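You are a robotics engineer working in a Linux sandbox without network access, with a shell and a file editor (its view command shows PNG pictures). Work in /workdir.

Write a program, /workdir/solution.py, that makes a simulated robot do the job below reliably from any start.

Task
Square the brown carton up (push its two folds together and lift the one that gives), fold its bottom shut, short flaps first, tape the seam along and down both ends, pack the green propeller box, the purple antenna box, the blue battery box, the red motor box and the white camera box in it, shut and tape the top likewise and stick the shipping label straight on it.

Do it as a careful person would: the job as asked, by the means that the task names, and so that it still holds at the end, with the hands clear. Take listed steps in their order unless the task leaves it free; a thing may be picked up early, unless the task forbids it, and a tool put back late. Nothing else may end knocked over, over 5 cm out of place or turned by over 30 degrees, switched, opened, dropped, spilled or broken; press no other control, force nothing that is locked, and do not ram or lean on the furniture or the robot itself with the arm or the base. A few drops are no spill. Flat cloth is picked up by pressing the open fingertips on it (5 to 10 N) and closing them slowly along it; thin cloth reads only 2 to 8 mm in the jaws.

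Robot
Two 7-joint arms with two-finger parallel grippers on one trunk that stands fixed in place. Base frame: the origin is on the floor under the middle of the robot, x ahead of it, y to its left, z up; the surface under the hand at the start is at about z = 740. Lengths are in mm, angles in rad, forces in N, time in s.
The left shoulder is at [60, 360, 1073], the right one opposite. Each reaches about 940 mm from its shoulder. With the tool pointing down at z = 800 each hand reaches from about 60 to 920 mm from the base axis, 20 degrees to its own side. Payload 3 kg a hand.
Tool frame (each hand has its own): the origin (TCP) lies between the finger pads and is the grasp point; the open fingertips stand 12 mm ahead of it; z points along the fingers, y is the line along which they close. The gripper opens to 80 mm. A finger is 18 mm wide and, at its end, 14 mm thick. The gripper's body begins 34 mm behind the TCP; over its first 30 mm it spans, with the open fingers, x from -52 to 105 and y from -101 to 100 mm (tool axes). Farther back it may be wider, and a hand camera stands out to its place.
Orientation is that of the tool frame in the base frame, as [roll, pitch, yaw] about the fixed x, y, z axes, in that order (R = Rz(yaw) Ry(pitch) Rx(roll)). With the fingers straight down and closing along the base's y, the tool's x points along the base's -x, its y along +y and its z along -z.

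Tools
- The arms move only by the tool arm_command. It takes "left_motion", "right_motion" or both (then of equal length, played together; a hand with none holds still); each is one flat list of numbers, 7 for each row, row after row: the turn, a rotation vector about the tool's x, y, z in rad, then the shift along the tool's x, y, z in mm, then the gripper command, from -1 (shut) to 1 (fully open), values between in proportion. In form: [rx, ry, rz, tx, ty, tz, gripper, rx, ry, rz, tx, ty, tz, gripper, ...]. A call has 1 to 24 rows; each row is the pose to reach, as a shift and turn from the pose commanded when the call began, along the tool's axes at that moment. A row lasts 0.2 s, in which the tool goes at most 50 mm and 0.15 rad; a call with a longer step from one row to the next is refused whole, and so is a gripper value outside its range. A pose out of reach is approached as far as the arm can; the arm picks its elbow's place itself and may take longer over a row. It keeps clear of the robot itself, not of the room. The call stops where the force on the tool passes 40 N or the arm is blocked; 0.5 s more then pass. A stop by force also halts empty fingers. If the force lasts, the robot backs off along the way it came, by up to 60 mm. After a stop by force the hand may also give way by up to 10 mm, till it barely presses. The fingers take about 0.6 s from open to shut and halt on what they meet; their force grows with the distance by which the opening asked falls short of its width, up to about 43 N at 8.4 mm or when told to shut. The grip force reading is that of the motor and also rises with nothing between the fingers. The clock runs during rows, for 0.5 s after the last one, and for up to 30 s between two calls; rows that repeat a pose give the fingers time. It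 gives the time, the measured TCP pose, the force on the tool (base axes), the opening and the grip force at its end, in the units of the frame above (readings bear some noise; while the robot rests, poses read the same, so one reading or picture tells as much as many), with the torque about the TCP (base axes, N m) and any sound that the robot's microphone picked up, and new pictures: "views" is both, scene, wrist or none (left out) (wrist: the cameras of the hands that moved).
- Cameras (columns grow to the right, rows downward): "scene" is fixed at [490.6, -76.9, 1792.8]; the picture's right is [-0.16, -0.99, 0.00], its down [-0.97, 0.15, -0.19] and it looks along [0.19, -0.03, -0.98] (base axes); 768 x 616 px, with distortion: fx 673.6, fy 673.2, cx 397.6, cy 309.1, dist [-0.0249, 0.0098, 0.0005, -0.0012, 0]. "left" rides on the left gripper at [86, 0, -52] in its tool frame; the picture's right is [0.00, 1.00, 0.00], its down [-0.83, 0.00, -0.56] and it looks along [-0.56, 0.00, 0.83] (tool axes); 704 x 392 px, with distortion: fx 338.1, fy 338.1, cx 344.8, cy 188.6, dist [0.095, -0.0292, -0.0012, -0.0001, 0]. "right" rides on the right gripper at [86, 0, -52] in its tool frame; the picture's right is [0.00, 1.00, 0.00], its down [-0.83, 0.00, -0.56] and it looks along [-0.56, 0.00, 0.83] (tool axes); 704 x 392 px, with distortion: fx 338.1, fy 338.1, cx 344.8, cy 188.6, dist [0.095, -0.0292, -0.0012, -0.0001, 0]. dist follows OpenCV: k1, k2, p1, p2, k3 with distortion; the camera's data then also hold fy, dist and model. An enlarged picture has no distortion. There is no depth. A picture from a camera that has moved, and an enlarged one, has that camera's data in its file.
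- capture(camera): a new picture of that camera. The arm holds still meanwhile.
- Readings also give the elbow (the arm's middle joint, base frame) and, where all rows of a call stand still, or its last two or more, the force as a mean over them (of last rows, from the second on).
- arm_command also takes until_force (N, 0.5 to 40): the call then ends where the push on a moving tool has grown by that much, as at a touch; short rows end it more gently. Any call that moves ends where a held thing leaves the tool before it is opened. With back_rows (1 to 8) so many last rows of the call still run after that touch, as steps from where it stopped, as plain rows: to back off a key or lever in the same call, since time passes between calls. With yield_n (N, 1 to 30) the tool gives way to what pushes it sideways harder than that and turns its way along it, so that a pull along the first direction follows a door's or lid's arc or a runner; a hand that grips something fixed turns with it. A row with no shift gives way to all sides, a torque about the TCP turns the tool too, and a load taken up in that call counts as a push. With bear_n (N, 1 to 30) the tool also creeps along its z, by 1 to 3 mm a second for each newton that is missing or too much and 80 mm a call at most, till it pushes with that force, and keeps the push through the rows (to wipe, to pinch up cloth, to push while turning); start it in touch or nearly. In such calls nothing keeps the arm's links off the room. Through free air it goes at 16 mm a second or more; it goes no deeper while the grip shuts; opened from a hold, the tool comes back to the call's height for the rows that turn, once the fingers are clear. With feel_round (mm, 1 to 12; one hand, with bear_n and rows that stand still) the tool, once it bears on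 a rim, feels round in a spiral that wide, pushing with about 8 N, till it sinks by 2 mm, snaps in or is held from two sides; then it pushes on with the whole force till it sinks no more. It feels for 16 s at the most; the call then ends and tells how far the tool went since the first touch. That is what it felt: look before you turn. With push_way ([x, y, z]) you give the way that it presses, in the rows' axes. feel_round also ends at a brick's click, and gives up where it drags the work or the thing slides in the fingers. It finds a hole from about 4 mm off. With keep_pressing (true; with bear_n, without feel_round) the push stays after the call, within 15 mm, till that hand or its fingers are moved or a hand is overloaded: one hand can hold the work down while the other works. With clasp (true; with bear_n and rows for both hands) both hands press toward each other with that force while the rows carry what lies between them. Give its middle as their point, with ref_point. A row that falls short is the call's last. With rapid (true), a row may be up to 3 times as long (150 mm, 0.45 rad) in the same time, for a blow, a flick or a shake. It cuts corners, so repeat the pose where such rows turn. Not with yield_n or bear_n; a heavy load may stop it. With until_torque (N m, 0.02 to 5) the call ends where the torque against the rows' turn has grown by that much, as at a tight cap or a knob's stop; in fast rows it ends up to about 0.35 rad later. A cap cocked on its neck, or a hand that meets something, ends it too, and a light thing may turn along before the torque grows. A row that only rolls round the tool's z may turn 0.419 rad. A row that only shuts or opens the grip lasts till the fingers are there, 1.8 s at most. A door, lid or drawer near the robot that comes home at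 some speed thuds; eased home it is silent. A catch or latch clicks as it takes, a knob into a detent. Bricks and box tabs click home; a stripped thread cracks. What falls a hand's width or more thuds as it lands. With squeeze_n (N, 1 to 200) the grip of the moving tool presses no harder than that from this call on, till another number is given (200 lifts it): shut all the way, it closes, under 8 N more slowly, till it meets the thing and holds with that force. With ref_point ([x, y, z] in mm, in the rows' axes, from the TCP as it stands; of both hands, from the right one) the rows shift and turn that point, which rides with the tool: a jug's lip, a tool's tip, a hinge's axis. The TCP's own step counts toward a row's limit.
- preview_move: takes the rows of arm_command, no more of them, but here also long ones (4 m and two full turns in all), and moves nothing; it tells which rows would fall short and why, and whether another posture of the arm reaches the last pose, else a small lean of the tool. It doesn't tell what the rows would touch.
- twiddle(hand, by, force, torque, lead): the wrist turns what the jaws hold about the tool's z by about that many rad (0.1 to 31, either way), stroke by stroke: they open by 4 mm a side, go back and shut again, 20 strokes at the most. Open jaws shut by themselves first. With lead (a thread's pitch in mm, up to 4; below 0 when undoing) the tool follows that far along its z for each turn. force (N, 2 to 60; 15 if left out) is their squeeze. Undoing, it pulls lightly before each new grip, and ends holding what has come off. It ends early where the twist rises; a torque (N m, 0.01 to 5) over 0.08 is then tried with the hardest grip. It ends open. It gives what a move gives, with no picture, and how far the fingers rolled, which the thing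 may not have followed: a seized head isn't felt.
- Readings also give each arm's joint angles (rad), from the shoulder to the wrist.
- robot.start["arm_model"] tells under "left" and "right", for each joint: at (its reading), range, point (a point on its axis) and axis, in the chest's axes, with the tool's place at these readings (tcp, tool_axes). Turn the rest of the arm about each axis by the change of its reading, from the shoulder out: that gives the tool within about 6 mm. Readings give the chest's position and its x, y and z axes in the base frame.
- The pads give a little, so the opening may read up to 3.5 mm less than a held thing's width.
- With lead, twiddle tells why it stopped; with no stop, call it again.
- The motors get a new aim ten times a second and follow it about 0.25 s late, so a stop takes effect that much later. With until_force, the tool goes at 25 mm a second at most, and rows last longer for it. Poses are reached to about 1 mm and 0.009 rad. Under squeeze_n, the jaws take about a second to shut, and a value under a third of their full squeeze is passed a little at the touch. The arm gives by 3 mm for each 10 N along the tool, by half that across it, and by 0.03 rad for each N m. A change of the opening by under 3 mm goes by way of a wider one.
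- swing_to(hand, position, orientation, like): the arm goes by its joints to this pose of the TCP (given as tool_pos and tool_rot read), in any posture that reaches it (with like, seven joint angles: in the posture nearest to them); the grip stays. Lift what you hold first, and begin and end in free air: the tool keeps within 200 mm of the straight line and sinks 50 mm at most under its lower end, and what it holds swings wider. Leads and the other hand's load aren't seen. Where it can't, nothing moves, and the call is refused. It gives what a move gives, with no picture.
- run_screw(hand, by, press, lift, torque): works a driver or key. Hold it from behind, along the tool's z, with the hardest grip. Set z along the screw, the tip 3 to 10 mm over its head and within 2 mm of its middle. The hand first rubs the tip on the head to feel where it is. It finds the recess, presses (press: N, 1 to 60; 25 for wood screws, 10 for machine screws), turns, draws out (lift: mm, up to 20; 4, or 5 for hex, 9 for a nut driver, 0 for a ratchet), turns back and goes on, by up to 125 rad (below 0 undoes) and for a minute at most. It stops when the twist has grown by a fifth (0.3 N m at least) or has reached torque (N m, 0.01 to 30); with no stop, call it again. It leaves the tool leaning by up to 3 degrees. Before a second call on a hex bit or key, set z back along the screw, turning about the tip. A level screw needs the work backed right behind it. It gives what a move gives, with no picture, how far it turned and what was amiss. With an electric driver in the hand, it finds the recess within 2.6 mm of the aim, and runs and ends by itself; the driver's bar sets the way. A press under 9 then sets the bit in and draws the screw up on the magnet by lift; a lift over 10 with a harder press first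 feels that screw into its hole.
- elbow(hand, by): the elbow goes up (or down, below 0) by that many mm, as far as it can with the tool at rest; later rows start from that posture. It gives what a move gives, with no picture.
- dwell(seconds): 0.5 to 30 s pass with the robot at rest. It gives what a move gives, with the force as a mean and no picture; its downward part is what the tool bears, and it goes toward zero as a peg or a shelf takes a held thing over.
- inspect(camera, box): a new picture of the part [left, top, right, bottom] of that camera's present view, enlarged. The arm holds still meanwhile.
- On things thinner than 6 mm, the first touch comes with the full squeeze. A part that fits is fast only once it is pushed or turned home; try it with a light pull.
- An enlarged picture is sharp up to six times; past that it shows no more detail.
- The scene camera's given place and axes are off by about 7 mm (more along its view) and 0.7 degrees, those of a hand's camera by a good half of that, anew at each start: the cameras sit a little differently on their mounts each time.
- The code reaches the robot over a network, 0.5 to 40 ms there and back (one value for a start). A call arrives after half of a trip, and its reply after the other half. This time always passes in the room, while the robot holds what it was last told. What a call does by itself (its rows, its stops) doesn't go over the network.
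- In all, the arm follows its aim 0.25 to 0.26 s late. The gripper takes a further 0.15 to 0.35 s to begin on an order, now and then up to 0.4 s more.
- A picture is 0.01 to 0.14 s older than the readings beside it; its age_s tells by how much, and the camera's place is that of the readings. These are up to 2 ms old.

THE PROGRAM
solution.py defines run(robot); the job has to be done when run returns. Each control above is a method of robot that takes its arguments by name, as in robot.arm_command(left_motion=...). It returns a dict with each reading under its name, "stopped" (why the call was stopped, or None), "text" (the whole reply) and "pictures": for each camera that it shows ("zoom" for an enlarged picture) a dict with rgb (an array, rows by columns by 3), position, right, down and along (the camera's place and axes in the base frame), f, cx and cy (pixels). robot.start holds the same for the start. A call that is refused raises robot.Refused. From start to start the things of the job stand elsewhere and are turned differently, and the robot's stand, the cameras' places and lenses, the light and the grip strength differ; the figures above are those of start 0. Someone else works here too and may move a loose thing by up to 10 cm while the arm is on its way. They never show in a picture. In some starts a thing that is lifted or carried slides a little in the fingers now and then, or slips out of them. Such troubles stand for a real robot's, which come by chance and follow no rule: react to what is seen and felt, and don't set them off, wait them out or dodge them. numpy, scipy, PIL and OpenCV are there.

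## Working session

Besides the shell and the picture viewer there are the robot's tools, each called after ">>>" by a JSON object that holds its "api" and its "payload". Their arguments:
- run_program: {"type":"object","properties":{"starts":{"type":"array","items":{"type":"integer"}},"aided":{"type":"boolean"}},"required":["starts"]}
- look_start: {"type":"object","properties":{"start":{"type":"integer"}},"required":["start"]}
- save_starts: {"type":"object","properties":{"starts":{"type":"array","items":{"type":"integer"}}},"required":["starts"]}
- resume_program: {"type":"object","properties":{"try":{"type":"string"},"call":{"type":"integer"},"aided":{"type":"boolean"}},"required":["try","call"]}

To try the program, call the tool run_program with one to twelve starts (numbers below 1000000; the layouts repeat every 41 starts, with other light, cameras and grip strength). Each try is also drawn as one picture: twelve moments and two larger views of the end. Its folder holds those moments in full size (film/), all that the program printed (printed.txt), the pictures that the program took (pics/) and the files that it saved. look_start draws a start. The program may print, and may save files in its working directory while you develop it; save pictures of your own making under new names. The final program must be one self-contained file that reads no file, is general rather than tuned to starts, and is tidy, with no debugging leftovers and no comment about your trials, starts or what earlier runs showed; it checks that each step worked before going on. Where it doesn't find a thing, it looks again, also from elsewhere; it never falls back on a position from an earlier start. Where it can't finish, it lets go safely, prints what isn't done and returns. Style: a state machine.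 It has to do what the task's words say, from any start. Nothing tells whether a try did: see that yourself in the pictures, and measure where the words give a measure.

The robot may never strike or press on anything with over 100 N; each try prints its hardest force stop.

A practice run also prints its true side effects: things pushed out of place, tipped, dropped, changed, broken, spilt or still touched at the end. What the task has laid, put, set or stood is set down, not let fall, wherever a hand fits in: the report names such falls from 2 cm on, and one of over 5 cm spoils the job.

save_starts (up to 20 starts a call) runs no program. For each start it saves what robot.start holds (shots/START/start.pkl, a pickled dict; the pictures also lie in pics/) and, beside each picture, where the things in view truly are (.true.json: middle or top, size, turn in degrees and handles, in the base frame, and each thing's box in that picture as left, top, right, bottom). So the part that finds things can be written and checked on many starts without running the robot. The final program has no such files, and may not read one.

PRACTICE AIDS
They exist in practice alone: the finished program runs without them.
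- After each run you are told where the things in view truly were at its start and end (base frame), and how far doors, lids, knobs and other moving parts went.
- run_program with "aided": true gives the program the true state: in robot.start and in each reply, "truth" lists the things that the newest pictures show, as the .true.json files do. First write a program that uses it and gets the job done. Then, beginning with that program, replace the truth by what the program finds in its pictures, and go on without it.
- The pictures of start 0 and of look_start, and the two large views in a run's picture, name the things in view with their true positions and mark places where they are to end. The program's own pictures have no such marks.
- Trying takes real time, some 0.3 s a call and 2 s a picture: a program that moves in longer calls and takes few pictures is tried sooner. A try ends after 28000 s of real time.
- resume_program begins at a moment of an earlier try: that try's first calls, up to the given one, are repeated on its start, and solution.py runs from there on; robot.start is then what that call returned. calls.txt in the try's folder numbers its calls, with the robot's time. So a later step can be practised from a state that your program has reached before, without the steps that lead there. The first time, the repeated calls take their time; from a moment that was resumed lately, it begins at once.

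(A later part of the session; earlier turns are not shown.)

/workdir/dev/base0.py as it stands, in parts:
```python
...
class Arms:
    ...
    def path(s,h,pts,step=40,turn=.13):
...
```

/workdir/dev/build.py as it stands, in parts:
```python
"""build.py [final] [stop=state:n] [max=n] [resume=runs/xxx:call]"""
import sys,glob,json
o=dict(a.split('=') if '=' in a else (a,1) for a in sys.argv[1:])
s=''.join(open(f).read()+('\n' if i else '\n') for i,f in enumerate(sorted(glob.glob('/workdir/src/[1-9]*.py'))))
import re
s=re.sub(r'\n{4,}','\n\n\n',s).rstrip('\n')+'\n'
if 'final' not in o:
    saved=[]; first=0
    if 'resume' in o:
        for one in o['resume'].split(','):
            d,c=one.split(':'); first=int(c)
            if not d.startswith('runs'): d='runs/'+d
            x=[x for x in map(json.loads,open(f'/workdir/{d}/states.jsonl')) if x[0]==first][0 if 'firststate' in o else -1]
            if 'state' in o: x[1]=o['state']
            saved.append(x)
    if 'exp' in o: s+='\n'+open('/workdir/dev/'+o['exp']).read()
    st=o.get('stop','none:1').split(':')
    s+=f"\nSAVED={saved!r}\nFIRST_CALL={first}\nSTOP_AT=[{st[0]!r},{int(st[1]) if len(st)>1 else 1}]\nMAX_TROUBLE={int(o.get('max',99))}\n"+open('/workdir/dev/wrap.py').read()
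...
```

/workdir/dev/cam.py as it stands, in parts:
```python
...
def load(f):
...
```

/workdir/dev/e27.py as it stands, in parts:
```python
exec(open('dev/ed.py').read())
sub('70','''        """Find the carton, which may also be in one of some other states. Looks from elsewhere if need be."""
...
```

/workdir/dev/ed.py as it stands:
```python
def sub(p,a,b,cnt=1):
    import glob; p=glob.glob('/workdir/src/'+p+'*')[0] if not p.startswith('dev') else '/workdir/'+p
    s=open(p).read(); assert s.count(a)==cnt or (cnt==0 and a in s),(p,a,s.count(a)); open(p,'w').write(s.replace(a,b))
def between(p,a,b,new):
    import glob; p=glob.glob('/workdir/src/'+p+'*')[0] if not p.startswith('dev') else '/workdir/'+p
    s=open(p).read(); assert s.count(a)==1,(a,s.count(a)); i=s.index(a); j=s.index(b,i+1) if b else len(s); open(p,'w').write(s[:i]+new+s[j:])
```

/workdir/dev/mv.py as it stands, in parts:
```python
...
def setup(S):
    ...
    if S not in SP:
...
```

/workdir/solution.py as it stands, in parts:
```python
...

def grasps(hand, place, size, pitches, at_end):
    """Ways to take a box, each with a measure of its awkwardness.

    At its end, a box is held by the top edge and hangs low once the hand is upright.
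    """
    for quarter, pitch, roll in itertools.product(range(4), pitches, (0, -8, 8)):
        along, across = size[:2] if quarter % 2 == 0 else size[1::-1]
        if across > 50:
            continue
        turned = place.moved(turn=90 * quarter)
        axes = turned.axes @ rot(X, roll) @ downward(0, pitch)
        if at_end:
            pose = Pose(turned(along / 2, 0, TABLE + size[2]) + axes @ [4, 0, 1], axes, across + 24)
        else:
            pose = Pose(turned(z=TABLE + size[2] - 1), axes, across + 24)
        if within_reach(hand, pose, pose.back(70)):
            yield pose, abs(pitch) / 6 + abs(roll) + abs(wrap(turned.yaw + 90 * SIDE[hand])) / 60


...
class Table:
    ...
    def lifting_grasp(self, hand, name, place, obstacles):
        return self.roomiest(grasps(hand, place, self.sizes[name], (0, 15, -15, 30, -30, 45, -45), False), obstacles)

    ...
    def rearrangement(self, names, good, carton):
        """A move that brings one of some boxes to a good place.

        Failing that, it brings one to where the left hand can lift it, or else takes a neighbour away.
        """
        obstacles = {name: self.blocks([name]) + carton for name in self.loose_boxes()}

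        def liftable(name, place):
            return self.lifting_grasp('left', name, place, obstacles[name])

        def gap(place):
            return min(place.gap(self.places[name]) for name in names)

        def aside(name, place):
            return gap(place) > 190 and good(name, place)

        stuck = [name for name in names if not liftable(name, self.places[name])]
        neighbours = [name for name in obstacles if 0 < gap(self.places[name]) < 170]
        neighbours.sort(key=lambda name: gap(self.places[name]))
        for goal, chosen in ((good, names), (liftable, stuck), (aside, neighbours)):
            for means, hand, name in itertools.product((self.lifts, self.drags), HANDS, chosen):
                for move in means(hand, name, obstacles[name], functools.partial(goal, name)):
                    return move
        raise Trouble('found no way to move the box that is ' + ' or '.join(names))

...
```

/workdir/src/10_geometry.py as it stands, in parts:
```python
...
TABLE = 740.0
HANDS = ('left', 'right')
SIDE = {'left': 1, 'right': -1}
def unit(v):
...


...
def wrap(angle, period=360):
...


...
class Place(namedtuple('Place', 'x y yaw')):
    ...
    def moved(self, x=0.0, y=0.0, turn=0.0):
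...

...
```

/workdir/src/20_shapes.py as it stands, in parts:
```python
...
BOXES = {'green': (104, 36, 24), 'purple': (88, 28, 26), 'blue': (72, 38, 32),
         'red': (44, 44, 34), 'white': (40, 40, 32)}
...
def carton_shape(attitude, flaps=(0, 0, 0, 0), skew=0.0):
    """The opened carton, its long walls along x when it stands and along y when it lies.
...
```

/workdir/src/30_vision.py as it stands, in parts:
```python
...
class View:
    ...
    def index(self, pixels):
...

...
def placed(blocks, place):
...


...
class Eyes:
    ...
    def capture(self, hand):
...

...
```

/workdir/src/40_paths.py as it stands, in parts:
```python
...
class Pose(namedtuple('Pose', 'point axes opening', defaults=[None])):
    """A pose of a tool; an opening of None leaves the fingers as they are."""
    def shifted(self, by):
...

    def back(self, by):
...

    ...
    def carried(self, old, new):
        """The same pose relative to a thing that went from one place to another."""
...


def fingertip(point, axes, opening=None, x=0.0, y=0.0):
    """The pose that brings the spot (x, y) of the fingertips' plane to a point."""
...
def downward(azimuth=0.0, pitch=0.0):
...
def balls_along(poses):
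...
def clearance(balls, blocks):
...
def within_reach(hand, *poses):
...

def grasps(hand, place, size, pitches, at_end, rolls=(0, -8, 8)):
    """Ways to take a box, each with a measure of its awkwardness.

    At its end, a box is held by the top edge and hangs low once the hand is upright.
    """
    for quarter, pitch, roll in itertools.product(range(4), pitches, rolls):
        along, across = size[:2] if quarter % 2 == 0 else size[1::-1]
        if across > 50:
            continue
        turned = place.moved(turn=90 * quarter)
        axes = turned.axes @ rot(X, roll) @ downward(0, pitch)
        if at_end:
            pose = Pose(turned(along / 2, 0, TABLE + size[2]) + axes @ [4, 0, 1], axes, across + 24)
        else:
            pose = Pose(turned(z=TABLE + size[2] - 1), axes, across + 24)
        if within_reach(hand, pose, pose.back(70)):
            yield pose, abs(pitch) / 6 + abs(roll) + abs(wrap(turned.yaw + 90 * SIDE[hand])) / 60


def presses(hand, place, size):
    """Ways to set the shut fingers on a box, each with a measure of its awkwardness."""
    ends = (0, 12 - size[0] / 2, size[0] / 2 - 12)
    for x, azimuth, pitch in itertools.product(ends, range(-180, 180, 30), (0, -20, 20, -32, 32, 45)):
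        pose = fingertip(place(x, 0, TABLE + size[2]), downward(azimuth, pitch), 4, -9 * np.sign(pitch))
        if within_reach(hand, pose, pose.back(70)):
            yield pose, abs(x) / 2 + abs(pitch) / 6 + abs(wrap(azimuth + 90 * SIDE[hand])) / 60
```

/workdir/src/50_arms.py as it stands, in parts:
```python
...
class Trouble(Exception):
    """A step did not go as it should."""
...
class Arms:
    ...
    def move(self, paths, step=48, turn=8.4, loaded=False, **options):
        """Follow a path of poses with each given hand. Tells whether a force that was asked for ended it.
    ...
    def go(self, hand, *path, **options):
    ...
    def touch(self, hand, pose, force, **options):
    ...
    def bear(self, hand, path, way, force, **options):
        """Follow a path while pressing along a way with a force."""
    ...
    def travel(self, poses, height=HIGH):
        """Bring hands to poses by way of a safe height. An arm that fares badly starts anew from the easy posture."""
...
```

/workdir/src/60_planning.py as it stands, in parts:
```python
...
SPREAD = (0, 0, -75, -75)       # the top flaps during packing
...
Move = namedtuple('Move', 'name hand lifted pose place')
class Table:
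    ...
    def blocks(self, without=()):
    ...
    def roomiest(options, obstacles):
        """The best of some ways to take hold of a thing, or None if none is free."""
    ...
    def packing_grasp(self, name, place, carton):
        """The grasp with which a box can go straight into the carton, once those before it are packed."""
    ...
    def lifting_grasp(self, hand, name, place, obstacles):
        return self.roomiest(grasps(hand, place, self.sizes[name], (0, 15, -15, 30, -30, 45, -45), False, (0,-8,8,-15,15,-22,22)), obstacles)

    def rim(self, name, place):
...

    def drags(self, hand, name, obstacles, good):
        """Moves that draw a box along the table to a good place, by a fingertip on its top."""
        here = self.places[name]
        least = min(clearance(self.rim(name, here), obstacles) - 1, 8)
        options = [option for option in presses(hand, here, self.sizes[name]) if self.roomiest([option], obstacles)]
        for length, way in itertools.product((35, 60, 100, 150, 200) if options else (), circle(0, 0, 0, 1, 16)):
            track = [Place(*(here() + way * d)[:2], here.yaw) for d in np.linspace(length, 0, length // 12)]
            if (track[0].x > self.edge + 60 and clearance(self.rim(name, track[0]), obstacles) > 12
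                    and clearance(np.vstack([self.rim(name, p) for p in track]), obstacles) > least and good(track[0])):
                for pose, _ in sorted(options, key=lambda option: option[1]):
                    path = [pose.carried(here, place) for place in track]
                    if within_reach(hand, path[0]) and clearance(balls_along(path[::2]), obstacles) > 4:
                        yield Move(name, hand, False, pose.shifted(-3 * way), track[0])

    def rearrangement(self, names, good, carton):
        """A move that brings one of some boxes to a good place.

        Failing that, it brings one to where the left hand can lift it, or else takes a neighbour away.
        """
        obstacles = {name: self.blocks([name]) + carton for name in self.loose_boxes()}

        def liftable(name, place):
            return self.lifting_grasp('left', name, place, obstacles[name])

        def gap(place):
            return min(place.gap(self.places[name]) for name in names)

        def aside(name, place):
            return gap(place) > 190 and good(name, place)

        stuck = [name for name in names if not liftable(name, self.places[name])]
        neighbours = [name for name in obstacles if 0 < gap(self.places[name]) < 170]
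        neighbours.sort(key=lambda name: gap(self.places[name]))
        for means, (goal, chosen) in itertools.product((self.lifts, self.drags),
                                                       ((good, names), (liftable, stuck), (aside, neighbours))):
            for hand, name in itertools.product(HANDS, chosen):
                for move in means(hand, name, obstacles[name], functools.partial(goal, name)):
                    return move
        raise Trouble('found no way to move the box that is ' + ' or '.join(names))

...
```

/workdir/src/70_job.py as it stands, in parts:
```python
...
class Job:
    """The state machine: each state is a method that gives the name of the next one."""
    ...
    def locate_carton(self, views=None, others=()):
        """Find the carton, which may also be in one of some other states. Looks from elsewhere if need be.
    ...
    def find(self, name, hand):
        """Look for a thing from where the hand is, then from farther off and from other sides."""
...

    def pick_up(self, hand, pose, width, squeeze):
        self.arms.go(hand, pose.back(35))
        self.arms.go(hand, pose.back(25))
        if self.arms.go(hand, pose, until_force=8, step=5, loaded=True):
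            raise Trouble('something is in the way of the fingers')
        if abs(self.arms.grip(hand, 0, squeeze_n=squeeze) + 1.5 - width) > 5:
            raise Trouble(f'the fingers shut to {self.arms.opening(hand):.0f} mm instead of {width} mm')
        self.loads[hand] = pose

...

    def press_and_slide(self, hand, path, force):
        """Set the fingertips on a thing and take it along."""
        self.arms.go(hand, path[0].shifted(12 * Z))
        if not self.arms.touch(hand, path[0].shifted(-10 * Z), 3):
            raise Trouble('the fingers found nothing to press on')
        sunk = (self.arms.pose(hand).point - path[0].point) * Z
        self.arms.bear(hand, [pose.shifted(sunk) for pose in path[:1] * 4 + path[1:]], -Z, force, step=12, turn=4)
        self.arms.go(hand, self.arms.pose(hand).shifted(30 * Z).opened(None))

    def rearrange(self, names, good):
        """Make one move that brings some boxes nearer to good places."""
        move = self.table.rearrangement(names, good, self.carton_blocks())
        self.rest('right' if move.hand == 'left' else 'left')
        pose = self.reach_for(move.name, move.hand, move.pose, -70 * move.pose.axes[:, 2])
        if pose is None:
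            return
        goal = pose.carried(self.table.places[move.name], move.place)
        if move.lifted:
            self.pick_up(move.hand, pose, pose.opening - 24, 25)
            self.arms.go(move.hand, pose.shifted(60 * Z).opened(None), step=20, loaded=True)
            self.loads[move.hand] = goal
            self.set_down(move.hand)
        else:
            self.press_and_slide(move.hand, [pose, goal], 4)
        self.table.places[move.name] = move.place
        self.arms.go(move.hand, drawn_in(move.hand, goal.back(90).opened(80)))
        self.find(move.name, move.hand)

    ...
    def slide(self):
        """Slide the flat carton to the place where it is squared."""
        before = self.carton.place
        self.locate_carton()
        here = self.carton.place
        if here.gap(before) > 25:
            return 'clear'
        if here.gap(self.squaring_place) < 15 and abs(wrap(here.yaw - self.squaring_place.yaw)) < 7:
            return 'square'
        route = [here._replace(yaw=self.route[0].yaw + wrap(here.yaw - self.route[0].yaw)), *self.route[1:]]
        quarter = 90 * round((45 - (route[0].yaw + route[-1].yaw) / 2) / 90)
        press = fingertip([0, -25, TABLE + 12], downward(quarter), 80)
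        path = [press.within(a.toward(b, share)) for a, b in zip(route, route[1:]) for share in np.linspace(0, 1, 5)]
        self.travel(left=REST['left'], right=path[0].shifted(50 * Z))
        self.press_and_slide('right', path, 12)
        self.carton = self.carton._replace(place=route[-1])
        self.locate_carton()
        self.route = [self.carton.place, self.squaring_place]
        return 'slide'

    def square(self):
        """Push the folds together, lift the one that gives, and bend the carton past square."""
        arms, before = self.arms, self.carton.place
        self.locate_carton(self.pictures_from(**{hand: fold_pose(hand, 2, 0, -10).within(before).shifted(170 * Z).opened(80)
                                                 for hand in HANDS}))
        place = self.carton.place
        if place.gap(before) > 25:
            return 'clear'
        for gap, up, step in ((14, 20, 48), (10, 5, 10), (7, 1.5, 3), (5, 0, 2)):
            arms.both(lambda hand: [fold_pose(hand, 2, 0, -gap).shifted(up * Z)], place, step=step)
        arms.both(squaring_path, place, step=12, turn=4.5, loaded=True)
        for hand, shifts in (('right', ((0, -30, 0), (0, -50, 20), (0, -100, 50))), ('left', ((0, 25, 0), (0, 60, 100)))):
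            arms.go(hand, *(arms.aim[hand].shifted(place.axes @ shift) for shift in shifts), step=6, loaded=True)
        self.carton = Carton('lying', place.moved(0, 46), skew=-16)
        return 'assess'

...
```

```bash
cd /workdir; export OMP_NUM_THREADS=1; cat > /tmp/e.py <<'E'
exec(open('dev/ed.py').read())
sub('40',"def grasps(hand, place, size, pitches, at_end, rolls=(0, -8, 8)):","def grasps(hand, place, size, pitches, at_end):")
sub('40',"in itertools.product(range(4), pitches, rolls):","in itertools.product(range(4), pitches, (0, -8, 8)):")
sub('60',"(0, 15, -15, 30, -30, 45, -45), False, (0,-8,8,-15,15,-22,22)), obstacles)","(0, 15, -15, 30, -30, 45, -45), False), obstacles)")
between('40','def presses(',None,'''def pushing_poses(hand, place, size):
    """Ways to set the fingers down behind a box, to push it along its place's x; each with its awkwardness."""
    for azimuth, pitch in itertools.product((0, 180, 90, -90), (0, 15, -15, 30, -30, 42, -42)):
        abreast = azimuth % 180 == 0
        behind = 15 + abs(pitch) / 4 if abreast else 26
        pose = Pose(place(-size[0] / 2 - behind, 0, TABLE + size[2] - 4), downward(place.yaw + azimuth, pitch),
                    max(size[1] - 36, 4) if abreast else 4)
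        if within_reach(hand, pose, pose.back(70)):
            yield pose, abs(pitch) / 6 + 5 * (not abreast) + abs(wrap(place.yaw + azimuth + 90 * SIDE[hand])) / 60
''')
between('60','    def drags(','    def rearrangement(','''    def pushes(self, hand, name, obstacles, good):
        """Moves that push a box along the table to a good place."""
        here, (length, width, height) = self.places[name], self.sizes[name]
        least = min(clearance(self.rim(name, here), obstacles) - 4, 8)
        for distance, quarter in itertools.product((30, 50, 75, 100, 130, 170), range(4)):
            turned = here.moved(turn=90 * quarter)
            track = [turned.moved(x)._replace(yaw=here.yaw) for x in np.linspace(distance, 0, distance // 12)]
            if (track[0].x > self.edge + 60 and clearance(self.rim(name, track[0]), obstacles) > 12
                    and clearance(np.vstack([self.rim(name, p) for p in track]), obstacles) > least and good(track[0])):
                size = (width, length, height) if quarter % 2 else (length, width, height)
                pose = self.roomiest([(pose, awkward) for pose, awkward in pushing_poses(hand, turned, size)
                                      if within_reach(hand, pose.carried(here, track[0]))
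                                      and clearance(balls_along(pose.carried(here, p) for p in track), obstacles) > 4],
                                     obstacles)
                if pose:
                    yield Move(name, hand, False, pose, track[0])

''')
sub('60',"""        for means, (goal, chosen) in itertools.product((self.lifts, self.drags),
                                                       ((good, names), (liftable, stuck), (aside, neighbours))):
            for hand, name in itertools.product(HANDS, chosen):
""","""        for goal, chosen in ((good, names), (liftable, stuck), (aside, neighbours)):
            for means, hand, name in itertools.product((self.lifts, self.pushes), HANDS, chosen):
""")
sub('70',"""            self.press_and_slide(move.hand, [pose, goal], 4)
""","""            slack = 6 * unit(goal.point - pose.point)
            self.reach_in(move.hand, pose)
            if self.arms.go(move.hand, goal.shifted(slack), until_force=12, step=5, loaded=True):
                raise Trouble(f'the {move.name} box does not slide')
            self.arms.go(move.hand, goal, goal.back(40), loaded=True)
""")
sub('70',"""    def pick_up(self, hand, pose, width, squeeze):
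        self.arms.go(hand, pose.back(35))
        self.arms.go(hand, pose.back(25))
        if self.arms.go(hand, pose, until_force=8, step=5, loaded=True):
            raise Trouble('something is in the way of the fingers')
""","""    def reach_in(self, hand, pose):
        self.arms.go(hand, pose.back(38))
        self.arms.go(hand, pose.back(28))
        if self.arms.go(hand, pose, until_force=8, step=5, loaded=True):
            raise Trouble('something is in the way of the fingers')

    def pick_up(self, hand, pose, width, squeeze):
        self.reach_in(hand, pose)
""")
between('70','    def press_and_slide(','    def rearrange(','')
sub('70',"""        self.press_and_slide('right', path, 12)
""","""        arms.go('right', path[0].shifted(12 * Z))
        if not arms.touch('right', path[0].shifted(-10 * Z), 3):
            raise Trouble('the fingers found nothing to press on')
        sunk = (arms.pose('right').point - path[0].point) * Z
        arms.bear('right', [pose.shifted(sunk) for pose in path[:1] * 4 + path[1:]], -Z, 12, step=12, turn=4)
        arms.go('right', arms.pose('right').shifted(30 * Z))
""")
sub('70',"""        before = self.carton.place
        self.locate_carton()
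        here = self.carton.place
""","""        arms, before = self.arms, self.carton.place
        self.locate_carton()
        here = self.carton.place
""")
E
python /tmp/e.py; timeout 570 python dev/mv.py > /tmp/mv3.txt; grep -c . /tmp/mv3.txt; grep 'TROUBLE' /tmp/mv3.txt; grep -o ':[lr]' /tmp/mv3.txt | wc -l;  grep -o 'DRAG' /tmp/mv3.txt | wc -l; cut -d' ' -f1,2 /tmp/mv3.txt | tr '\n' ' '
```

```text
41
1 10s white:l[583,-107,-24]->[560,50,-45] | green:l[738,-28,7]->[510,125,45] red:l[645,-3,183]->[460,75,180] TROUBLE found no way to move the box that is purple
2 6s | green:l[529,105,-13]->[480,85,-360] red:l[644,85,16]->[430,85,0] TROUBLE found no way to move the box that is purple
6 13s red:l[544,-91,177]->[410,90,180] green:r[786,-232,96]->[510,190,45] | blue:l[721,-19,-16]->[510,40,-90] white:l[615,46,14]->[535,165,-270] TROUBLE found no way to move the box that is purple
10 10s | red:l[686,132,189]->[535,215,225] white:l[535,108,194]->[510,115,225] TROUBLE found no way to move the box that is blue
16 11s blue:l[649,18,9]->[405,165,0] white:l[529,68,-14]->[330,90,-45] | red:l[588,163,257]->[430,265,270] TROUBLE found no way to move the box that is green
17 4s green:l[504,88,72]->[435,140,90] | red:l[648,109,-32]->[560,90,-45] TROUBLE found no way to move the box that is blue
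19 12s green:l[616,9,65]->[410,110,90] red:l[481,-16,-69]->[460,235,-45] | white:l[583,123,204]->[485,135,180] blue:l DRAG[740,-18,78]->[730,-67,78] TROUBLE found no way to move the box that is purple
20 14s red:l[563,6,181]->[560,130,180] | blue:l[771,11,-2]->[710,-45,-135] purple:l[680,88,7]->[535,230,0] white:l[669,180,261]->[560,330,225] TROUBLE found no way to move the box that is green
22 9s green:l[492,54,74]->[374,155,90] | red:l[792,-2,262]->[399,105,225] TROUBLE found no way to move the box that is blue
26 10s blue:l[623,-10,-57]->[380,105,-45] red:l[476,39,214]->[330,30,225] | TROUBLE found no way to move the box that is purple
27 24s blue:l[674,11,59]->[660,65,0] | green:l[796,81,9]->[510,165,0] white:l[639,173,145]->[735,140,135] TROUBLE found no way to move the box that is red
28 4s | red:l[604,4,208]->[610,15,225] TROUBLE found no way to move the box that is white
33 10s red:l[473,22,24]->[380,35,45] | blue:l[591,31,-10]->[655,-40,45] purple:l[480,182,184]->[405,210,180] TROUBLE found no way to move the box that is green
36 9s red:l[495,-44,-22]->[380,20,-45] | white:l[571,-34,146]->[380,120,180] TROUBLE found no way to move the box that is green
38 6s blue:l[534,26,242]->[355,165,270] | TROUBLE found no way to move the box that is purple
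39 13s green:l[547,46,166]->[410,95,180] red:r[795,-121,-33]->[460,195,-45] | blue:l[714,3,-13]->[460,70,-360] white:l[569,125,248]->[385,145,225] TROUBLE found no way to move the box that is purple
121
14
0 2s 1 10s 2 6s 3 6s 4 1s 5 5s 6 13s 7 2s 8 4s 9 9s 10 10s 11 1s 12 4s 13 3s 14 4s 15 4s 16 11s 17 4s 18 6s 19 12s 20 14s 21 4s 22 9s 23 10s 24 9s 25 1s 26 10s 27 24s 28 4s 29 1s 30 5s 31 6s 32 2s 33 10s 34 3s 35 2s 36 9s 37 4s 38 6s 39 13s 40 2s 
```

```bash
cd /workdir; export OMP_NUM_THREADS=1; cat > /tmp/d.py <<'E'
import sys; sys.path.insert(0,'/workdir/dev')
from mv import *
for S,name in ((33,'green'),(26,'purple'),(17,'blue'),(28,'white')):
    T,sq,flat=setup(S)
    for n in BOXES:
        if n!=name: del T.places[n]
    cb=placed(carton_shape('upright',SPREAD).blocks,T.spot); ob=T.blocks([name])+cb
    here=T.places[name]; l,w,h=T.sizes[name]; print(S,name,here,T.places['shirts'],T.places['feeder'])
    for q in range(4):
        t=here.moved(turn=90*q); size=(w,l,h) if q%2 else (l,w,h)
        o=[]
        for p,a in pushing_poses('left',t,size):
            b=balls_along([p,p.back(30),p.back(70),p.shifted(40*Z),p.shifted(90*Z)])
            o.append((round(min(clearance(b,ob),np.min(b[:,2]-b[:,3])-TABLE)),round(a)))
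        print(' way',round(wrap(t.yaw)),len(o),sorted(o)[::-1][:5],[ (d,bool(T.packing_grasp(name,t.moved(d)._replace(yaw=here.yaw),T.spot))) for d in (30,50,75,100,130)])
E
python /tmp/d.py
```

```text
33 green Place(x=635.0, y=177.0, yaw=179.0) Place(x=635.0, y=353.0, yaw=0) Place(x=773.0, y=105.0, yaw=-15.0)
 way 179 20 [(-5, 10), (-15, 2), (-15, 1), (-16, 13), (-17, 8)] [(30, False), (50, False), (75, False), (100, True), (130, True)]
 way -91 21 [(9, 5), (8, 3), (3, 7), (-8, 3), (-10, 0)] [(30, False), (50, True), (75, True), (100, True), (130, False)]
 way -1 22 [(9, 10), (8, 8), (8, 8), (-5, 12), (-8, 10)] [(30, False), (50, False), (75, False), (100, False), (130, False)]
 way 89 22 [(4, 9), (4, 9), (4, 9), (4, 6), (3, 14)] [(30, False), (50, False), (75, False), (100, False), (130, False)]
26 purple Place(x=679.0, y=179.0, yaw=195.0) Place(x=635.0, y=354.0, yaw=0) Place(x=794.0, y=99.0, yaw=-25.0)
 way -165 18 [(-8, 5), (-12, 10), (-15, 8), (-17, 10), (-19, 2)] [(30, False), (50, False), (75, True), (100, True), (130, True)]
 way -75 21 [(4, 7), (4, 5), (-3, 3), (-11, 0), (-13, 7)] [(30, True), (50, True), (75, True), (100, True), (130, False)]
 way 15 23 [(11, 10), (10, 10), (10, 8), (-3, 13), (-8, 5)] [(30, False), (50, False), (75, False), (100, False), (130, False)]
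 way 105 18 [(10, 5), (9, 8), (6, 13), (4, 12), (4, 11)] [(30, False), (50, False), (75, False), (100, False), (130, False)]
17 blue Place(x=767.0, y=91.0, yaw=72.0) Place(x=685.0, y=404.0, yaw=0) Place(x=841.0, y=127.0, yaw=-2.0)
 way 72 18 [(17, 14), (17, 12), (16, 5), (16, 3), (15, 3)] [(30, False), (50, False), (75, False), (100, False), (130, False)]
 way 162 6 [(-15, 4), (-15, 4), (-17, 9), (-17, 8), (-21, 7)] [(30, False), (50, False), (75, True), (100, True), (130, True)]
 way -108 20 [(0, 14), (-2, 12), (-2, 11), (-3, 9), (-3, 9)] [(30, True), (50, True), (75, True), (100, True), (130, True)]
 way -18 19 [(17, 9), (17, 7), (16, 4), (15, 4), (12, 6)] [(30, False), (50, False), (75, False), (100, False), (130, False)]
28 white Place(x=790.0, y=227.0, yaw=203.0) Place(x=685.0, y=398.0, yaw=0) Place(x=801.0, y=124.0, yaw=-1.0)
 way -157 15 [(-2, 5), (-11, 10), (-14, 2), (-14, 1), (-18, 4)] [(30, False), (50, False), (75, False), (100, True), (130, True)]
 way -67 17 [(3, 3), (-2, 0), (-11, 5), (-14, 7), (-14, 6)] [(30, False), (50, False), (75, False), (100, False), (130, False)]
 way 23 17 [(12, 10), (-2, 13), (-2, 5), (-12, 8), (-14, 8)] [(30, False), (50, False), (75, False), (100, False), (130, False)]
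 way 113 15 [(-10, 8), (-10, 5), (-13, 10), (-13, 0), (-26, 7)] [(30, False), (50, False), (75, False), (100, False), (130, False)]
```

```bash
cd /workdir; export OMP_NUM_THREADS=1; cp -r src /tmp/src_push; cp /tmp/src_bak1/* src/; grep -m3 STATE runs/054_start21/log.txt; grep -m1 'rec purple' runs/054_start21/log.txt; python - <<'E'
import pickle
L=pickle.load(open('/workdir/dev/lay.pkl','rb'))
for s in (3,21,17,25,13,6,32,36): print(s,{k:[round(x) for x in L[s][k]] for k in ('purple','green','blue','red','white','feeder')})
E
```

```text
STATE survey call 0 t 0
STATE clear call 18 t 26
STATE clear call 33 t 59
     rec purple True [623.7, 169.0, 169.2] err [-1.3, 0.0, -0.8] cpu 0.3 true ([625.0, 169.0, 753.0], 170.0, 0)
3 {'purple': [620, 94, 8], 'green': [689, -13, -33], 'blue': [452, -12, 232], 'red': [441, 89, 161], 'white': [520, 91, 147], 'feeder': [804, 6, 13]}
21 {'purple': [625, 169, 170], 'green': [617, 77, 212], 'blue': [382, 27, -47], 'red': [518, 18, 5], 'white': [620, -10, 73], 'feeder': [775, 52, 23]}
17 {'purple': [589, 206, 89], 'green': [504, 88, 72], 'blue': [767, 91, 72], 'red': [648, 109, -32], 'white': [525, 191, 245], 'feeder': [841, 127, -2]}
25 {'purple': [724, 223, 259], 'green': [531, 246, 269], 'blue': [739, 62, 72], 'red': [649, 125, 139], 'white': [465, 178, 48], 'feeder': [845, 167, -10]}
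13 {'purple': [771, 205, 158], 'green': [745, 116, -5], 'blue': [780, 41, -13], 'red': [603, 18, 207], 'white': [597, 192, 162], 'feeder': [915, 174, 8]}
6 {'purple': [767, 82, 186], 'green': [786, -232, 96], 'blue': [721, -19, -16], 'red': [544, -91, 177], 'white': [615, 46, 14], 'feeder': [854, -23, -1]}
32 {'purple': [889, -97, 217], 'green': [746, 134, 25], 'blue': [791, -4, 146], 'red': [660, 40, 202], 'white': [799, -88, -84], 'feeder': [899, 79, 19]}
36 {'purple': [509, 56, 21], 'green': [650, -68, 91], 'blue': [776, 61, -4], 'red': [495, -44, -22], 'white': [571, -34, 146], 'feeder': [755, -51, 6]}
```

```bash
cd /workdir; export OMP_NUM_THREADS=1; grep -m2 STATE runs/054_start25/log.txt; cat > dev/x2.py <<'E'
def exp(self):
    arms, T = self.arms, self.table
    def true():
        r = self.robot.capture(camera='scene')
        v = [x for x in r['truth'] if x['name'].startswith('purple')]
        return v and (v[0]['centre'], v[0]['yaw'], v[0].get('tilt'))
    for k, (force, off, az, step, op, pitch) in enumerate(((4, 3, 0, 12, 4, 0), (4, 3, 90, 12, 4, 0), (4, 3, 0, 3, 4, 0), (4, 3, 0, 3, 50, 0), (4, 12, 0, 3, 50, 0), (10, 3, 0, 3, 50, 0), (4, 8, 0, 3, 4, 20), (10, 8, 0, 12, 4, 0), (10, 3, 90, 3, 4, 0))):
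        here = T.places['purple']
        way = here.axes[:, 1] * np.sign(here.axes[0, 1]) * (-1 if here.x > 680 else 1)
        axes = downward(wrap(here.yaw + 90, 180) - 90 + az + (180 if 0 else 0))
        axes = downward(wrap(here.yaw, 180) - 90 + az) if 0 else axes
        base = wrap(here.yaw + 90, 180)
        axes = downward(base - az, pitch * -np.sign(way[0]) * -1)
        pose = fingertip(here(0, 0, TABLE + 26), axes, op).shifted(-off * way)
        self.travel(left=pose.shifted(60 * Z))
        arms.go('left', pose.shifted(12 * Z))
        arms.touch('left', pose.shifted(-10 * Z), 3)
        sunk = (arms.pose('left').point - pose.point) * Z
        a = true()
        try:
            arms.bear('left', [p.shifted(sunk) for p in [pose] * 4 + [pose.shifted(38 * way)]], -Z, force, step=step, turn=4)
        except Trouble as e: print(str(e)[:80])
        b = true()
        F = arms.force('left'); z = arms.pose('left').point[2]
        arms.go('left', arms.pose('left').shifted(70 * Z))
        print(k, force, off, az, step, op, pitch, 'way', np.round(way, 1), a, b, true(), 'F', F, z)
        self.find('purple', 'left')
    raise _Stop
Job.exp = exp
E
python dev/build.py resume=054_start25:18 state=exp exp=x2.py max=0
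```

```text
STATE survey call 0 t 0
STATE clear call 16 t 19Traceback (most recent call last):
  File "/workdir/dev/build.py", line 13, in <module>
    x=[x for x in map(json.loads,open(f'/workdir/{d}/states.jsonl')) if x[0]==first][0 if 'firststate' in o else -1]
      ~~~~~~~~~~~~~~~~~~~~~~~~~~~~~~~~~~~~~~~~~~~~~~~~~~~~~~~~~~~~~~~~~~~~~~~~~~~~~~^^^^^^^^^^^^^^^^^^^^^^^^^^^^^^^^
IndexError: list index out of range
```

```bash
cd /workdir; python dev/build.py resume=054_start25:16 state=exp exp=x2.py max=0
```

```text
2256 lines
```

>>> {"api": "resume_program", "payload": {"try": "runs/054_start25", "call": 16, "aided": true}}

```text
start 25: the program ran to its end; ended at 125 s after 91 calls; force stops 4, the hardest at 40 N; side effects: none; picture: runs/067_start25/film.png
truly, at the start (base frame, mm): brown carton middle [521.0, -53.0, 742.0], turned 160.0 degrees; green propeller box middle [531.0, 246.0, 752.0], turned 179.0 degrees; brown carton inside top [536.0, -11.0, 818.0], turned 160.0 degrees; purple antenna box middle [724.0, 223.0, 753.0], turned 169.0 degrees; blue battery box middle [739.0, 62.0, 756.0], turned -18.0 degrees; red motor box middle [649.0, 125.0, 757.0], turned 49.0 degrees; white camera box middle [465.0, 178.0, 756.0], turned -42.0 degrees; shipping label middle [845.0, 167.0, 815.0], turned -100.0 degrees; brown carton left top flap middle [521.0, -143.0, 748.0], turned to 0.0 degrees (shut 90.0, open 0.0); red tape gun middle [620.0, -342.0, 769.0], turned 1.0 degrees; brown carton left wall middle [550.0, -63.0, 748.0], turned to 2.0 degrees (shut 90.0, open 0.0); brown carton front top flap middle [491.0, -137.0, 742.0], turned to 0.0 degrees (shut 90.0, open 0.0); folded orange t-shirt middle [685.0, 453.0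, 792.0], turned -90.0 degrees; brown carton left bottom flap middle [578.0, 17.0, 748.0], turned to 0.0 degrees (shut 90.0, open 0.0); folded orange t-shirt middle [685.0, 448.0, 771.0], turned -89.0 degrees; brown carton front bottom flap middle [551.0, 31.0, 742.0], turned to 0.0 degrees (shut 90.0, open 0.0)
truly, at the end (base frame, mm): green propeller box middle [531.0, 246.0, 752.0], turned 179.0 degrees; brown carton inside top [536.0, -11.0, 818.0], turned 160.0 degrees; purple antenna box middle [691.0, 227.0, 753.0], turned 169.0 degrees; blue battery box middle [739.0, 62.0, 756.0], turned -18.0 degrees; red motor box middle [649.0, 125.0, 757.0], turned 49.0 degrees; white camera box middle [465.0, 178.0, 756.0], turned -42.0 degrees; shipping label middle [845.0, 167.0, 815.0], turned -100.0 degrees; label feeder middle [877.0, 162.0, 777.0], turned -100.0 degrees; folded orange t-shirt middle [685.0, 453.0, 792.0], turned -90.0 degrees; folded orange t-shirt middle [685.0, 448.0, 771.0], turned -89.0 degrees; folded orange t-shirt middle [685.0, 454.0, 750.0], turned -91.0 degrees; brown carton left bottom flap middle [578.0, 17.0, 748.0], turned to 0.0 degrees (shut 90.0, open 0.0); brown carton front bottom flap middle [551.0, 31.0, 742.0], turned to 0.0 degrees (shut 90.0, open 0.0); brown carton back top flap middle [350.0, -86.0, 751.0], turned to 0.0 degrees (shut 90.0, open 0.0); brown carton back bottom flap middle [410.0, 81.0, 751.0], turned to 0.0 degrees (shut 90.0, open 0.0); brown carton front top flap middle [491.0, -137.0, 742.0], turned to 0.0 degrees (shut 90.0, open 0.0)
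truly, parts that move: brown carton left top flap turns from 90 (shut) to 0 (open) degrees: 0 at the start, 0 to 0 on the way, 0 at the end; brown carton left wall turns from 90 (shut) to 0 (open) degrees: 2 at the start, 2 to 2 on the way, 2 at the end; brown carton front top flap turns from 90 (shut) to 0 (open) degrees: 0 at the start, 0 to 0 on the way, 0 at the end; brown carton left bottom flap turns from 90 (shut) to 0 (open) degrees: 0 at the start, 0 to 0 on the way, 0 at the end; brown carton front bottom flap turns from 90 (shut) to 0 (open) degrees: 0 at the start, 0 to 0 on the way, 0 at the end; brown carton back bottom flap turns from 90 (shut) to 0 (open) degrees: 0 at the start, 0 to 0 on the way, 0 at the end; brown carton back wall turns from 90 (shut) to 0 (open) degrees: 178 at the start, 178 to 178 on the way, 178 at the end; brown carton back top flap turns from 90 (shut) to 0 (open) degrees: 0 at the start, 0 to 0 on the way, 0 at the end
0 4 3 0 12 4 0 way [-1.   0.2  0. ] ([724.0, 224.0, 753.0], 169.0, 0) ([707.0, 227.0, 756.0], 169.0, 14) ([711.0, 227.0, 753.0], 169.0, 0) F [ 1.6 -0.7  7.4] 779.5
1 4 3 90 12 4 0 way [-1.   0.2  0. ] ([711.0, 227.0, 753.0], 169.0, 0) ([694.0, 230.0, 753.0], 169.0, 0) ([694.0, 230.0, 753.0], 169.0, 0) F [0.3 0.3 2.2] 778.1
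2 4 3 0 3 4 0 way [-1.   0.2  0. ] ([694.0, 230.0, 753.0], 169.0, 0) ([670.0, 233.0, 753.0], 169.0, 0) ([669.0, 233.0, 753.0], 169.0, 0) F [1.7 0.2 3.5] 778.2
stopped in row 13 (left hand): the force on the tool passed its limit at 40 N (t
3 4 3 0 3 50 0 way [ 1.  -0.2 -0. ] ([669.0, 233.0, 753.0], 169.0, 0) ([684.0, 231.0, 753.0], 169.0, 0) ([684.0, 231.0, 753.0], 169.0, 0) F [ 1.1 -0.2  1.7] 778.2
4 4 12 0 3 50 0 way [-1.   0.2  0. ] ([684.0, 231.0, 753.0], 169.0, 0) ([655.0, 235.0, 753.0], 169.0, 0) ([654.0, 236.0, 753.0], 169.0, 0) F [ 2.2 -1.   3.8] 778.3
stopped in row 14 (left hand): the force on the tool passed its limit at 40 N (t
5 10 3 0 3 50 0 way [ 1.  -0.2 -0. ] ([654.0, 236.0, 753.0], 169.0, 0) ([673.0, 231.0, 753.0], 169.0, 0) ([673.0, 231.0, 753.0], 169.0, 0) F [0.  1.1 2.2] 778.1
6 4 8 0 3 4 20 way [ 1.  -0.2 -0. ] ([673.0, 231.0, 753.0], 169.0, 0) ([710.0, 224.0, 753.0], 169.0, 0) ([710.0, 224.0, 753.0], 169.0, 0) F [-1.6  0.5  2.7] 780.5
stopped in row 8 (left hand): the force on the tool passed its limit at 40 N (th
7 10 8 0 12 4 0 way [-1.   0.2  0. ] ([710.0, 224.0, 753.0], 169.0, 0) ([705.0, 226.0, 753.0], 169.0, 0) ([705.0, 226.0, 753.0], 169.0, 0) F [-0.4 -0.5  1.3] 778.4
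stopped in row 14 (left hand): the force on the tool passed its limit at 40 N (t
8 10 3 90 3 4 0 way [-1.   0.2  0. ] ([706.0, 226.0, 753.0], 169.0, 0) ([691.0, 227.0, 753.0], 169.0, 0) ([691.0, 227.0, 753.0], 169.0, 0) F [-0.4  0.7  1.1] 778.2
end t 125 calls 107
```

```bash
cd /workdir; python - <<'E'
s=open('/workdir/dev/x2.py').read()
import re
a=s.index('enumerate(((')+len('enumerate(('); b=s.index(')):\n')
s=s[:a]+"(4,7,0,4,4,20),(4,7,0,4,4,20),(4,7,0,4,4,-20),(4,7,0,4,4,-20),(4,7,90,4,4,20),(4,7,90,4,4,-20),(4,7,45,4,4,20),(4,7,45,4,4,-32),(4,7,0,12,4,20),(4,7,90,12,4,20),(2,7,60,4,4,20),(2,7,30,4,4,-20),(7,7,60,4,4,20),(7,7,30,4,4,-20),(4,7,0,4,4,10),(4,7,90,4,4,10)"+s[b:]
s=s.replace("axes, op).shifted","axes, op, -9 * np.sign(pitch * np.sign(way[0]))).shifted").replace('here.x > 680','here.x > 700')
open('/workdir/dev/x2.py','w').write(s)
E
python dev/build.py resume=054_start25:16 state=exp exp=x2.py max=0
```

```text
2256 lines
```

>>> {"api": "resume_program", "payload": {"try": "runs/054_start25", "call": 16, "aided": true}}

```text
start 25: the program ran to its end; ended at 206 s after 161 calls; force stops 0; side effects: none; picture: runs/068_start25/film.png
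truly, at the start (base frame, mm): brown carton middle [521.0, -53.0, 742.0], turned 160.0 degrees; green propeller box middle [531.0, 246.0, 752.0], turned 179.0 degrees; brown carton inside top [536.0, -11.0, 818.0], turned 160.0 degrees; purple antenna box middle [724.0, 223.0, 753.0], turned 169.0 degrees; blue battery box middle [739.0, 62.0, 756.0], turned -18.0 degrees; red motor box middle [649.0, 125.0, 757.0], turned 49.0 degrees; white camera box middle [465.0, 178.0, 756.0], turned -42.0 degrees; shipping label middle [845.0, 167.0, 815.0], turned -100.0 degrees; brown carton left top flap middle [521.0, -143.0, 748.0], turned to 0.0 degrees (shut 90.0, open 0.0); red tape gun middle [620.0, -342.0, 769.0], turned 1.0 degrees; brown carton left wall middle [550.0, -63.0, 748.0], turned to 2.0 degrees (shut 90.0, open 0.0); brown carton front top flap middle [491.0, -137.0, 742.0], turned to 0.0 degrees (shut 90.0, open 0.0); folded orange t-shirt middle [685.0, 453.0, 792.0], turned -90.0 degrees; brown carton left bottom flap middle [578.0, 17.0, 748.0], turned to 0.0 degrees (shut 90.0, open 0.0); folded orange t-shirt middle [685.0, 448.0, 771.0], turned -89.0 degrees; brown carton front bottom flap middle [551.0, 31.0, 742.0], turned to 0.0 degrees (shut 90.0, open 0.0)
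truly, at the end (base frame, mm): brown carton middle [521.0, -53.0, 742.0], turned 160.0 degrees; green propeller box middle [531.0, 246.0, 752.0], turned 179.0 degrees; brown carton inside top [536.0, -11.0, 818.0], turned 160.0 degrees; purple antenna box middle [675.0, 236.0, 753.0], turned 167.0 degrees; blue battery box middle [739.0, 62.0, 756.0], turned -18.0 degrees; red motor box middle [649.0, 125.0, 757.0], turned 49.0 degrees; white camera box middle [465.0, 178.0, 756.0], turned -42.0 degrees; shipping label middle [832.0, 168.0, 814.0], turned -99.0 degrees; folded orange t-shirt middle [685.0, 453.0, 792.0], turned -90.0 degrees; folded orange t-shirt middle [685.0, 448.0, 771.0], turned -89.0 degrees; label feeder middle [877.0, 162.0, 777.0], turned -100.0 degrees; folded orange t-shirt middle [685.0, 454.0, 750.0], turned -91.0 degrees; brown carton left bottom flap middle [578.0, 17.0, 748.0], turned to 0.0 degrees (shut 90.0, open 0.0); brown carton front bottom flap middle [551.0, 31.0, 742.0], turned to 0.0 degrees (shut 90.0, open 0.0); brown carton back top flap middle [350.0, -86.0, 751.0], turned to 0.0 degrees (shut 90.0, open 0.0); brown carton back bottom flap middle [410.0, 81.0, 751.0], turned to 0.0 degrees (shut 90.0, open 0.0)
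truly, parts that move: brown carton left top flap turns from 90 (shut) to 0 (open) degrees: 0 at the start, 0 to 0 on the way, 0 at the end; brown carton left wall turns from 90 (shut) to 0 (open) degrees: 2 at the start, 2 to 2 on the way, 2 at the end; brown carton front top flap turns from 90 (shut) to 0 (open) degrees: 0 at the start, 0 to 0 on the way, 0 at the end; brown carton left bottom flap turns from 90 (shut) to 0 (open) degrees: 0 at the start, 0 to 0 on the way, 0 at the end; brown carton front bottom flap turns from 90 (shut) to 0 (open) degrees: 0 at the start, 0 to 0 on the way, 0 at the end; brown carton back bottom flap turns from 90 (shut) to 0 (open) degrees: 0 at the start, 0 to 0 on the way, 0 at the end; brown carton back top flap turns from 90 (shut) to 0 (open) degrees: 0 at the start, 0 to 0 on the way, 0 at the end; brown carton right bottom flap turns from 90 (shut) to 0 (open) degrees: -0 at the start, -0 to -0 on the way, -0 at the end
F [1.5 0.8 3.6] 780.2
1 4 7 0 4 4 20 way [ 1.  -0.2 -0. ] ([692.0, 229.0, 753.0], 169.0, 0) ([705.0, 226.0, 753.0], 168.0, 0) ([705.0, 226.0, 753.0], 168.0, 0) F [ 0.1 -0.1  0. ] 780.9
2 4 7 0 4 4 -20 way [-1.   0.2  0. ] ([705.0, 226.0, 753.0], 168.0, 0) ([671.0, 233.0, 753.0], 168.0, 0) ([671.0, 233.0, 753.0], 168.0, 0) F [1.6 0.1 3.4] 780.4
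3 4 7 0 4 4 -20 way [ 1.  -0.2 -0. ] ([671.0, 233.0, 753.0], 168.0, 0) ([700.0, 228.0, 753.0], 167.0, 0) ([699.0, 228.0, 753.0], 167.0, 0) F [-0.9 -0.3  3.8] 780.4
4 4 7 90 4 4 20 way [ 1.  -0.2 -0. ] ([700.0, 228.0, 753.0], 167.0, 0) ([726.0, 222.0, 753.0], 167.0, 0) ([726.0, 222.0, 753.0], 167.0, 0) F [-4.7  1.4  6.4] 780.4
5 4 7 90 4 4 -20 way [-1.   0.2  0. ] ([726.0, 222.0, 753.0], 167.0, 0) ([712.0, 224.0, 753.0], 167.0, 1) ([711.0, 224.0, 753.0], 167.0, 0) F [0.9 0.2 3.9] 780.3
6 4 7 45 4 4 20 way [-1.   0.2  0. ] ([711.0, 224.0, 753.0], 167.0, 0) ([679.0, 234.0, 753.0], 167.0, 0) ([679.0, 234.0, 753.0], 167.0, 0) F [ 1.1 -0.4  3. ] 780.5
7 4 7 45 4 4 -32 way [ 1.  -0.2 -0. ] ([679.0, 233.0, 753.0], 167.0, 0) ([707.0, 229.0, 753.0], 167.0, 0) ([707.0, 229.0, 753.0], 167.0, 0) F [-2.3  1.3  5.7] 780.8
8 4 7 0 12 4 20 way [-1.   0.2  0. ] ([707.0, 230.0, 753.0], 167.0, 0) ([678.0, 234.0, 753.0], 167.0, 0) ([677.0, 234.0, 753.0], 167.0, 0) F [1.9 0.2 5.4] 780.2
9 4 7 90 12 4 20 way [ 1.  -0.2 -0. ] ([677.0, 234.0, 753.0], 167.0, 0) ([688.0, 231.0, 753.0], 167.0, 1) ([688.0, 231.0, 753.0], 167.0, 0) F [-2.6  0.5  5.5] 780.3
10 2 7 60 4 4 20 way [ 1.  -0.2 -0. ] ([688.0, 231.0, 753.0], 167.0, 0) ([705.0, 228.0, 753.0], 167.0, 0) ([705.0, 228.0, 753.0], 167.0, 0) F [-0.8 -0.2  2.9] 780.4
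11 2 7 30 4 4 -20 way [-1.   0.2  0. ] ([705.0, 228.0, 753.0], 167.0, 0) ([684.0, 233.0, 753.0], 166.0, 0) ([684.0, 233.0, 753.0], 166.0, 0) F [0.8 0.1 2.2] 780.6
12 7 7 60 4 4 20 way [ 1.  -0.2 -0. ] ([684.0, 233.0, 753.0], 166.0, 0) ([718.0, 228.0, 753.0], 166.0, 0) ([718.0, 228.0, 753.0], 166.0, 0) F [-2.4  0.7  5.1] 780.3
13 7 7 30 4 4 -20 way [-1.   0.2  0. ] ([718.0, 228.0, 753.0], 166.0, 0) ([693.0, 234.0, 753.0], 167.0, 1) ([692.0, 234.0, 753.0], 167.0, 0) F [ 3.6 -1.   6.9] 780.3
14 4 7 0 4 4 10 way [ 1.  -0.2 -0. ] ([692.0, 234.0, 753.0], 167.0, 0) ([707.0, 230.0, 756.0], 167.0, 14) ([704.0, 230.0, 753.0], 167.0, 0) F [-3.6  0.2  6.7] 780.6
15 4 7 90 4 4 10 way [-1.   0.2  0. ] ([704.0, 231.0, 753.0], 167.0, 0) ([675.0, 236.0, 753.0], 167.0, 0) ([675.0, 236.0, 753.0], 167.0, 0) F [ 0.3 -1.1  2.6] 779.5
end t 205 calls 177
```

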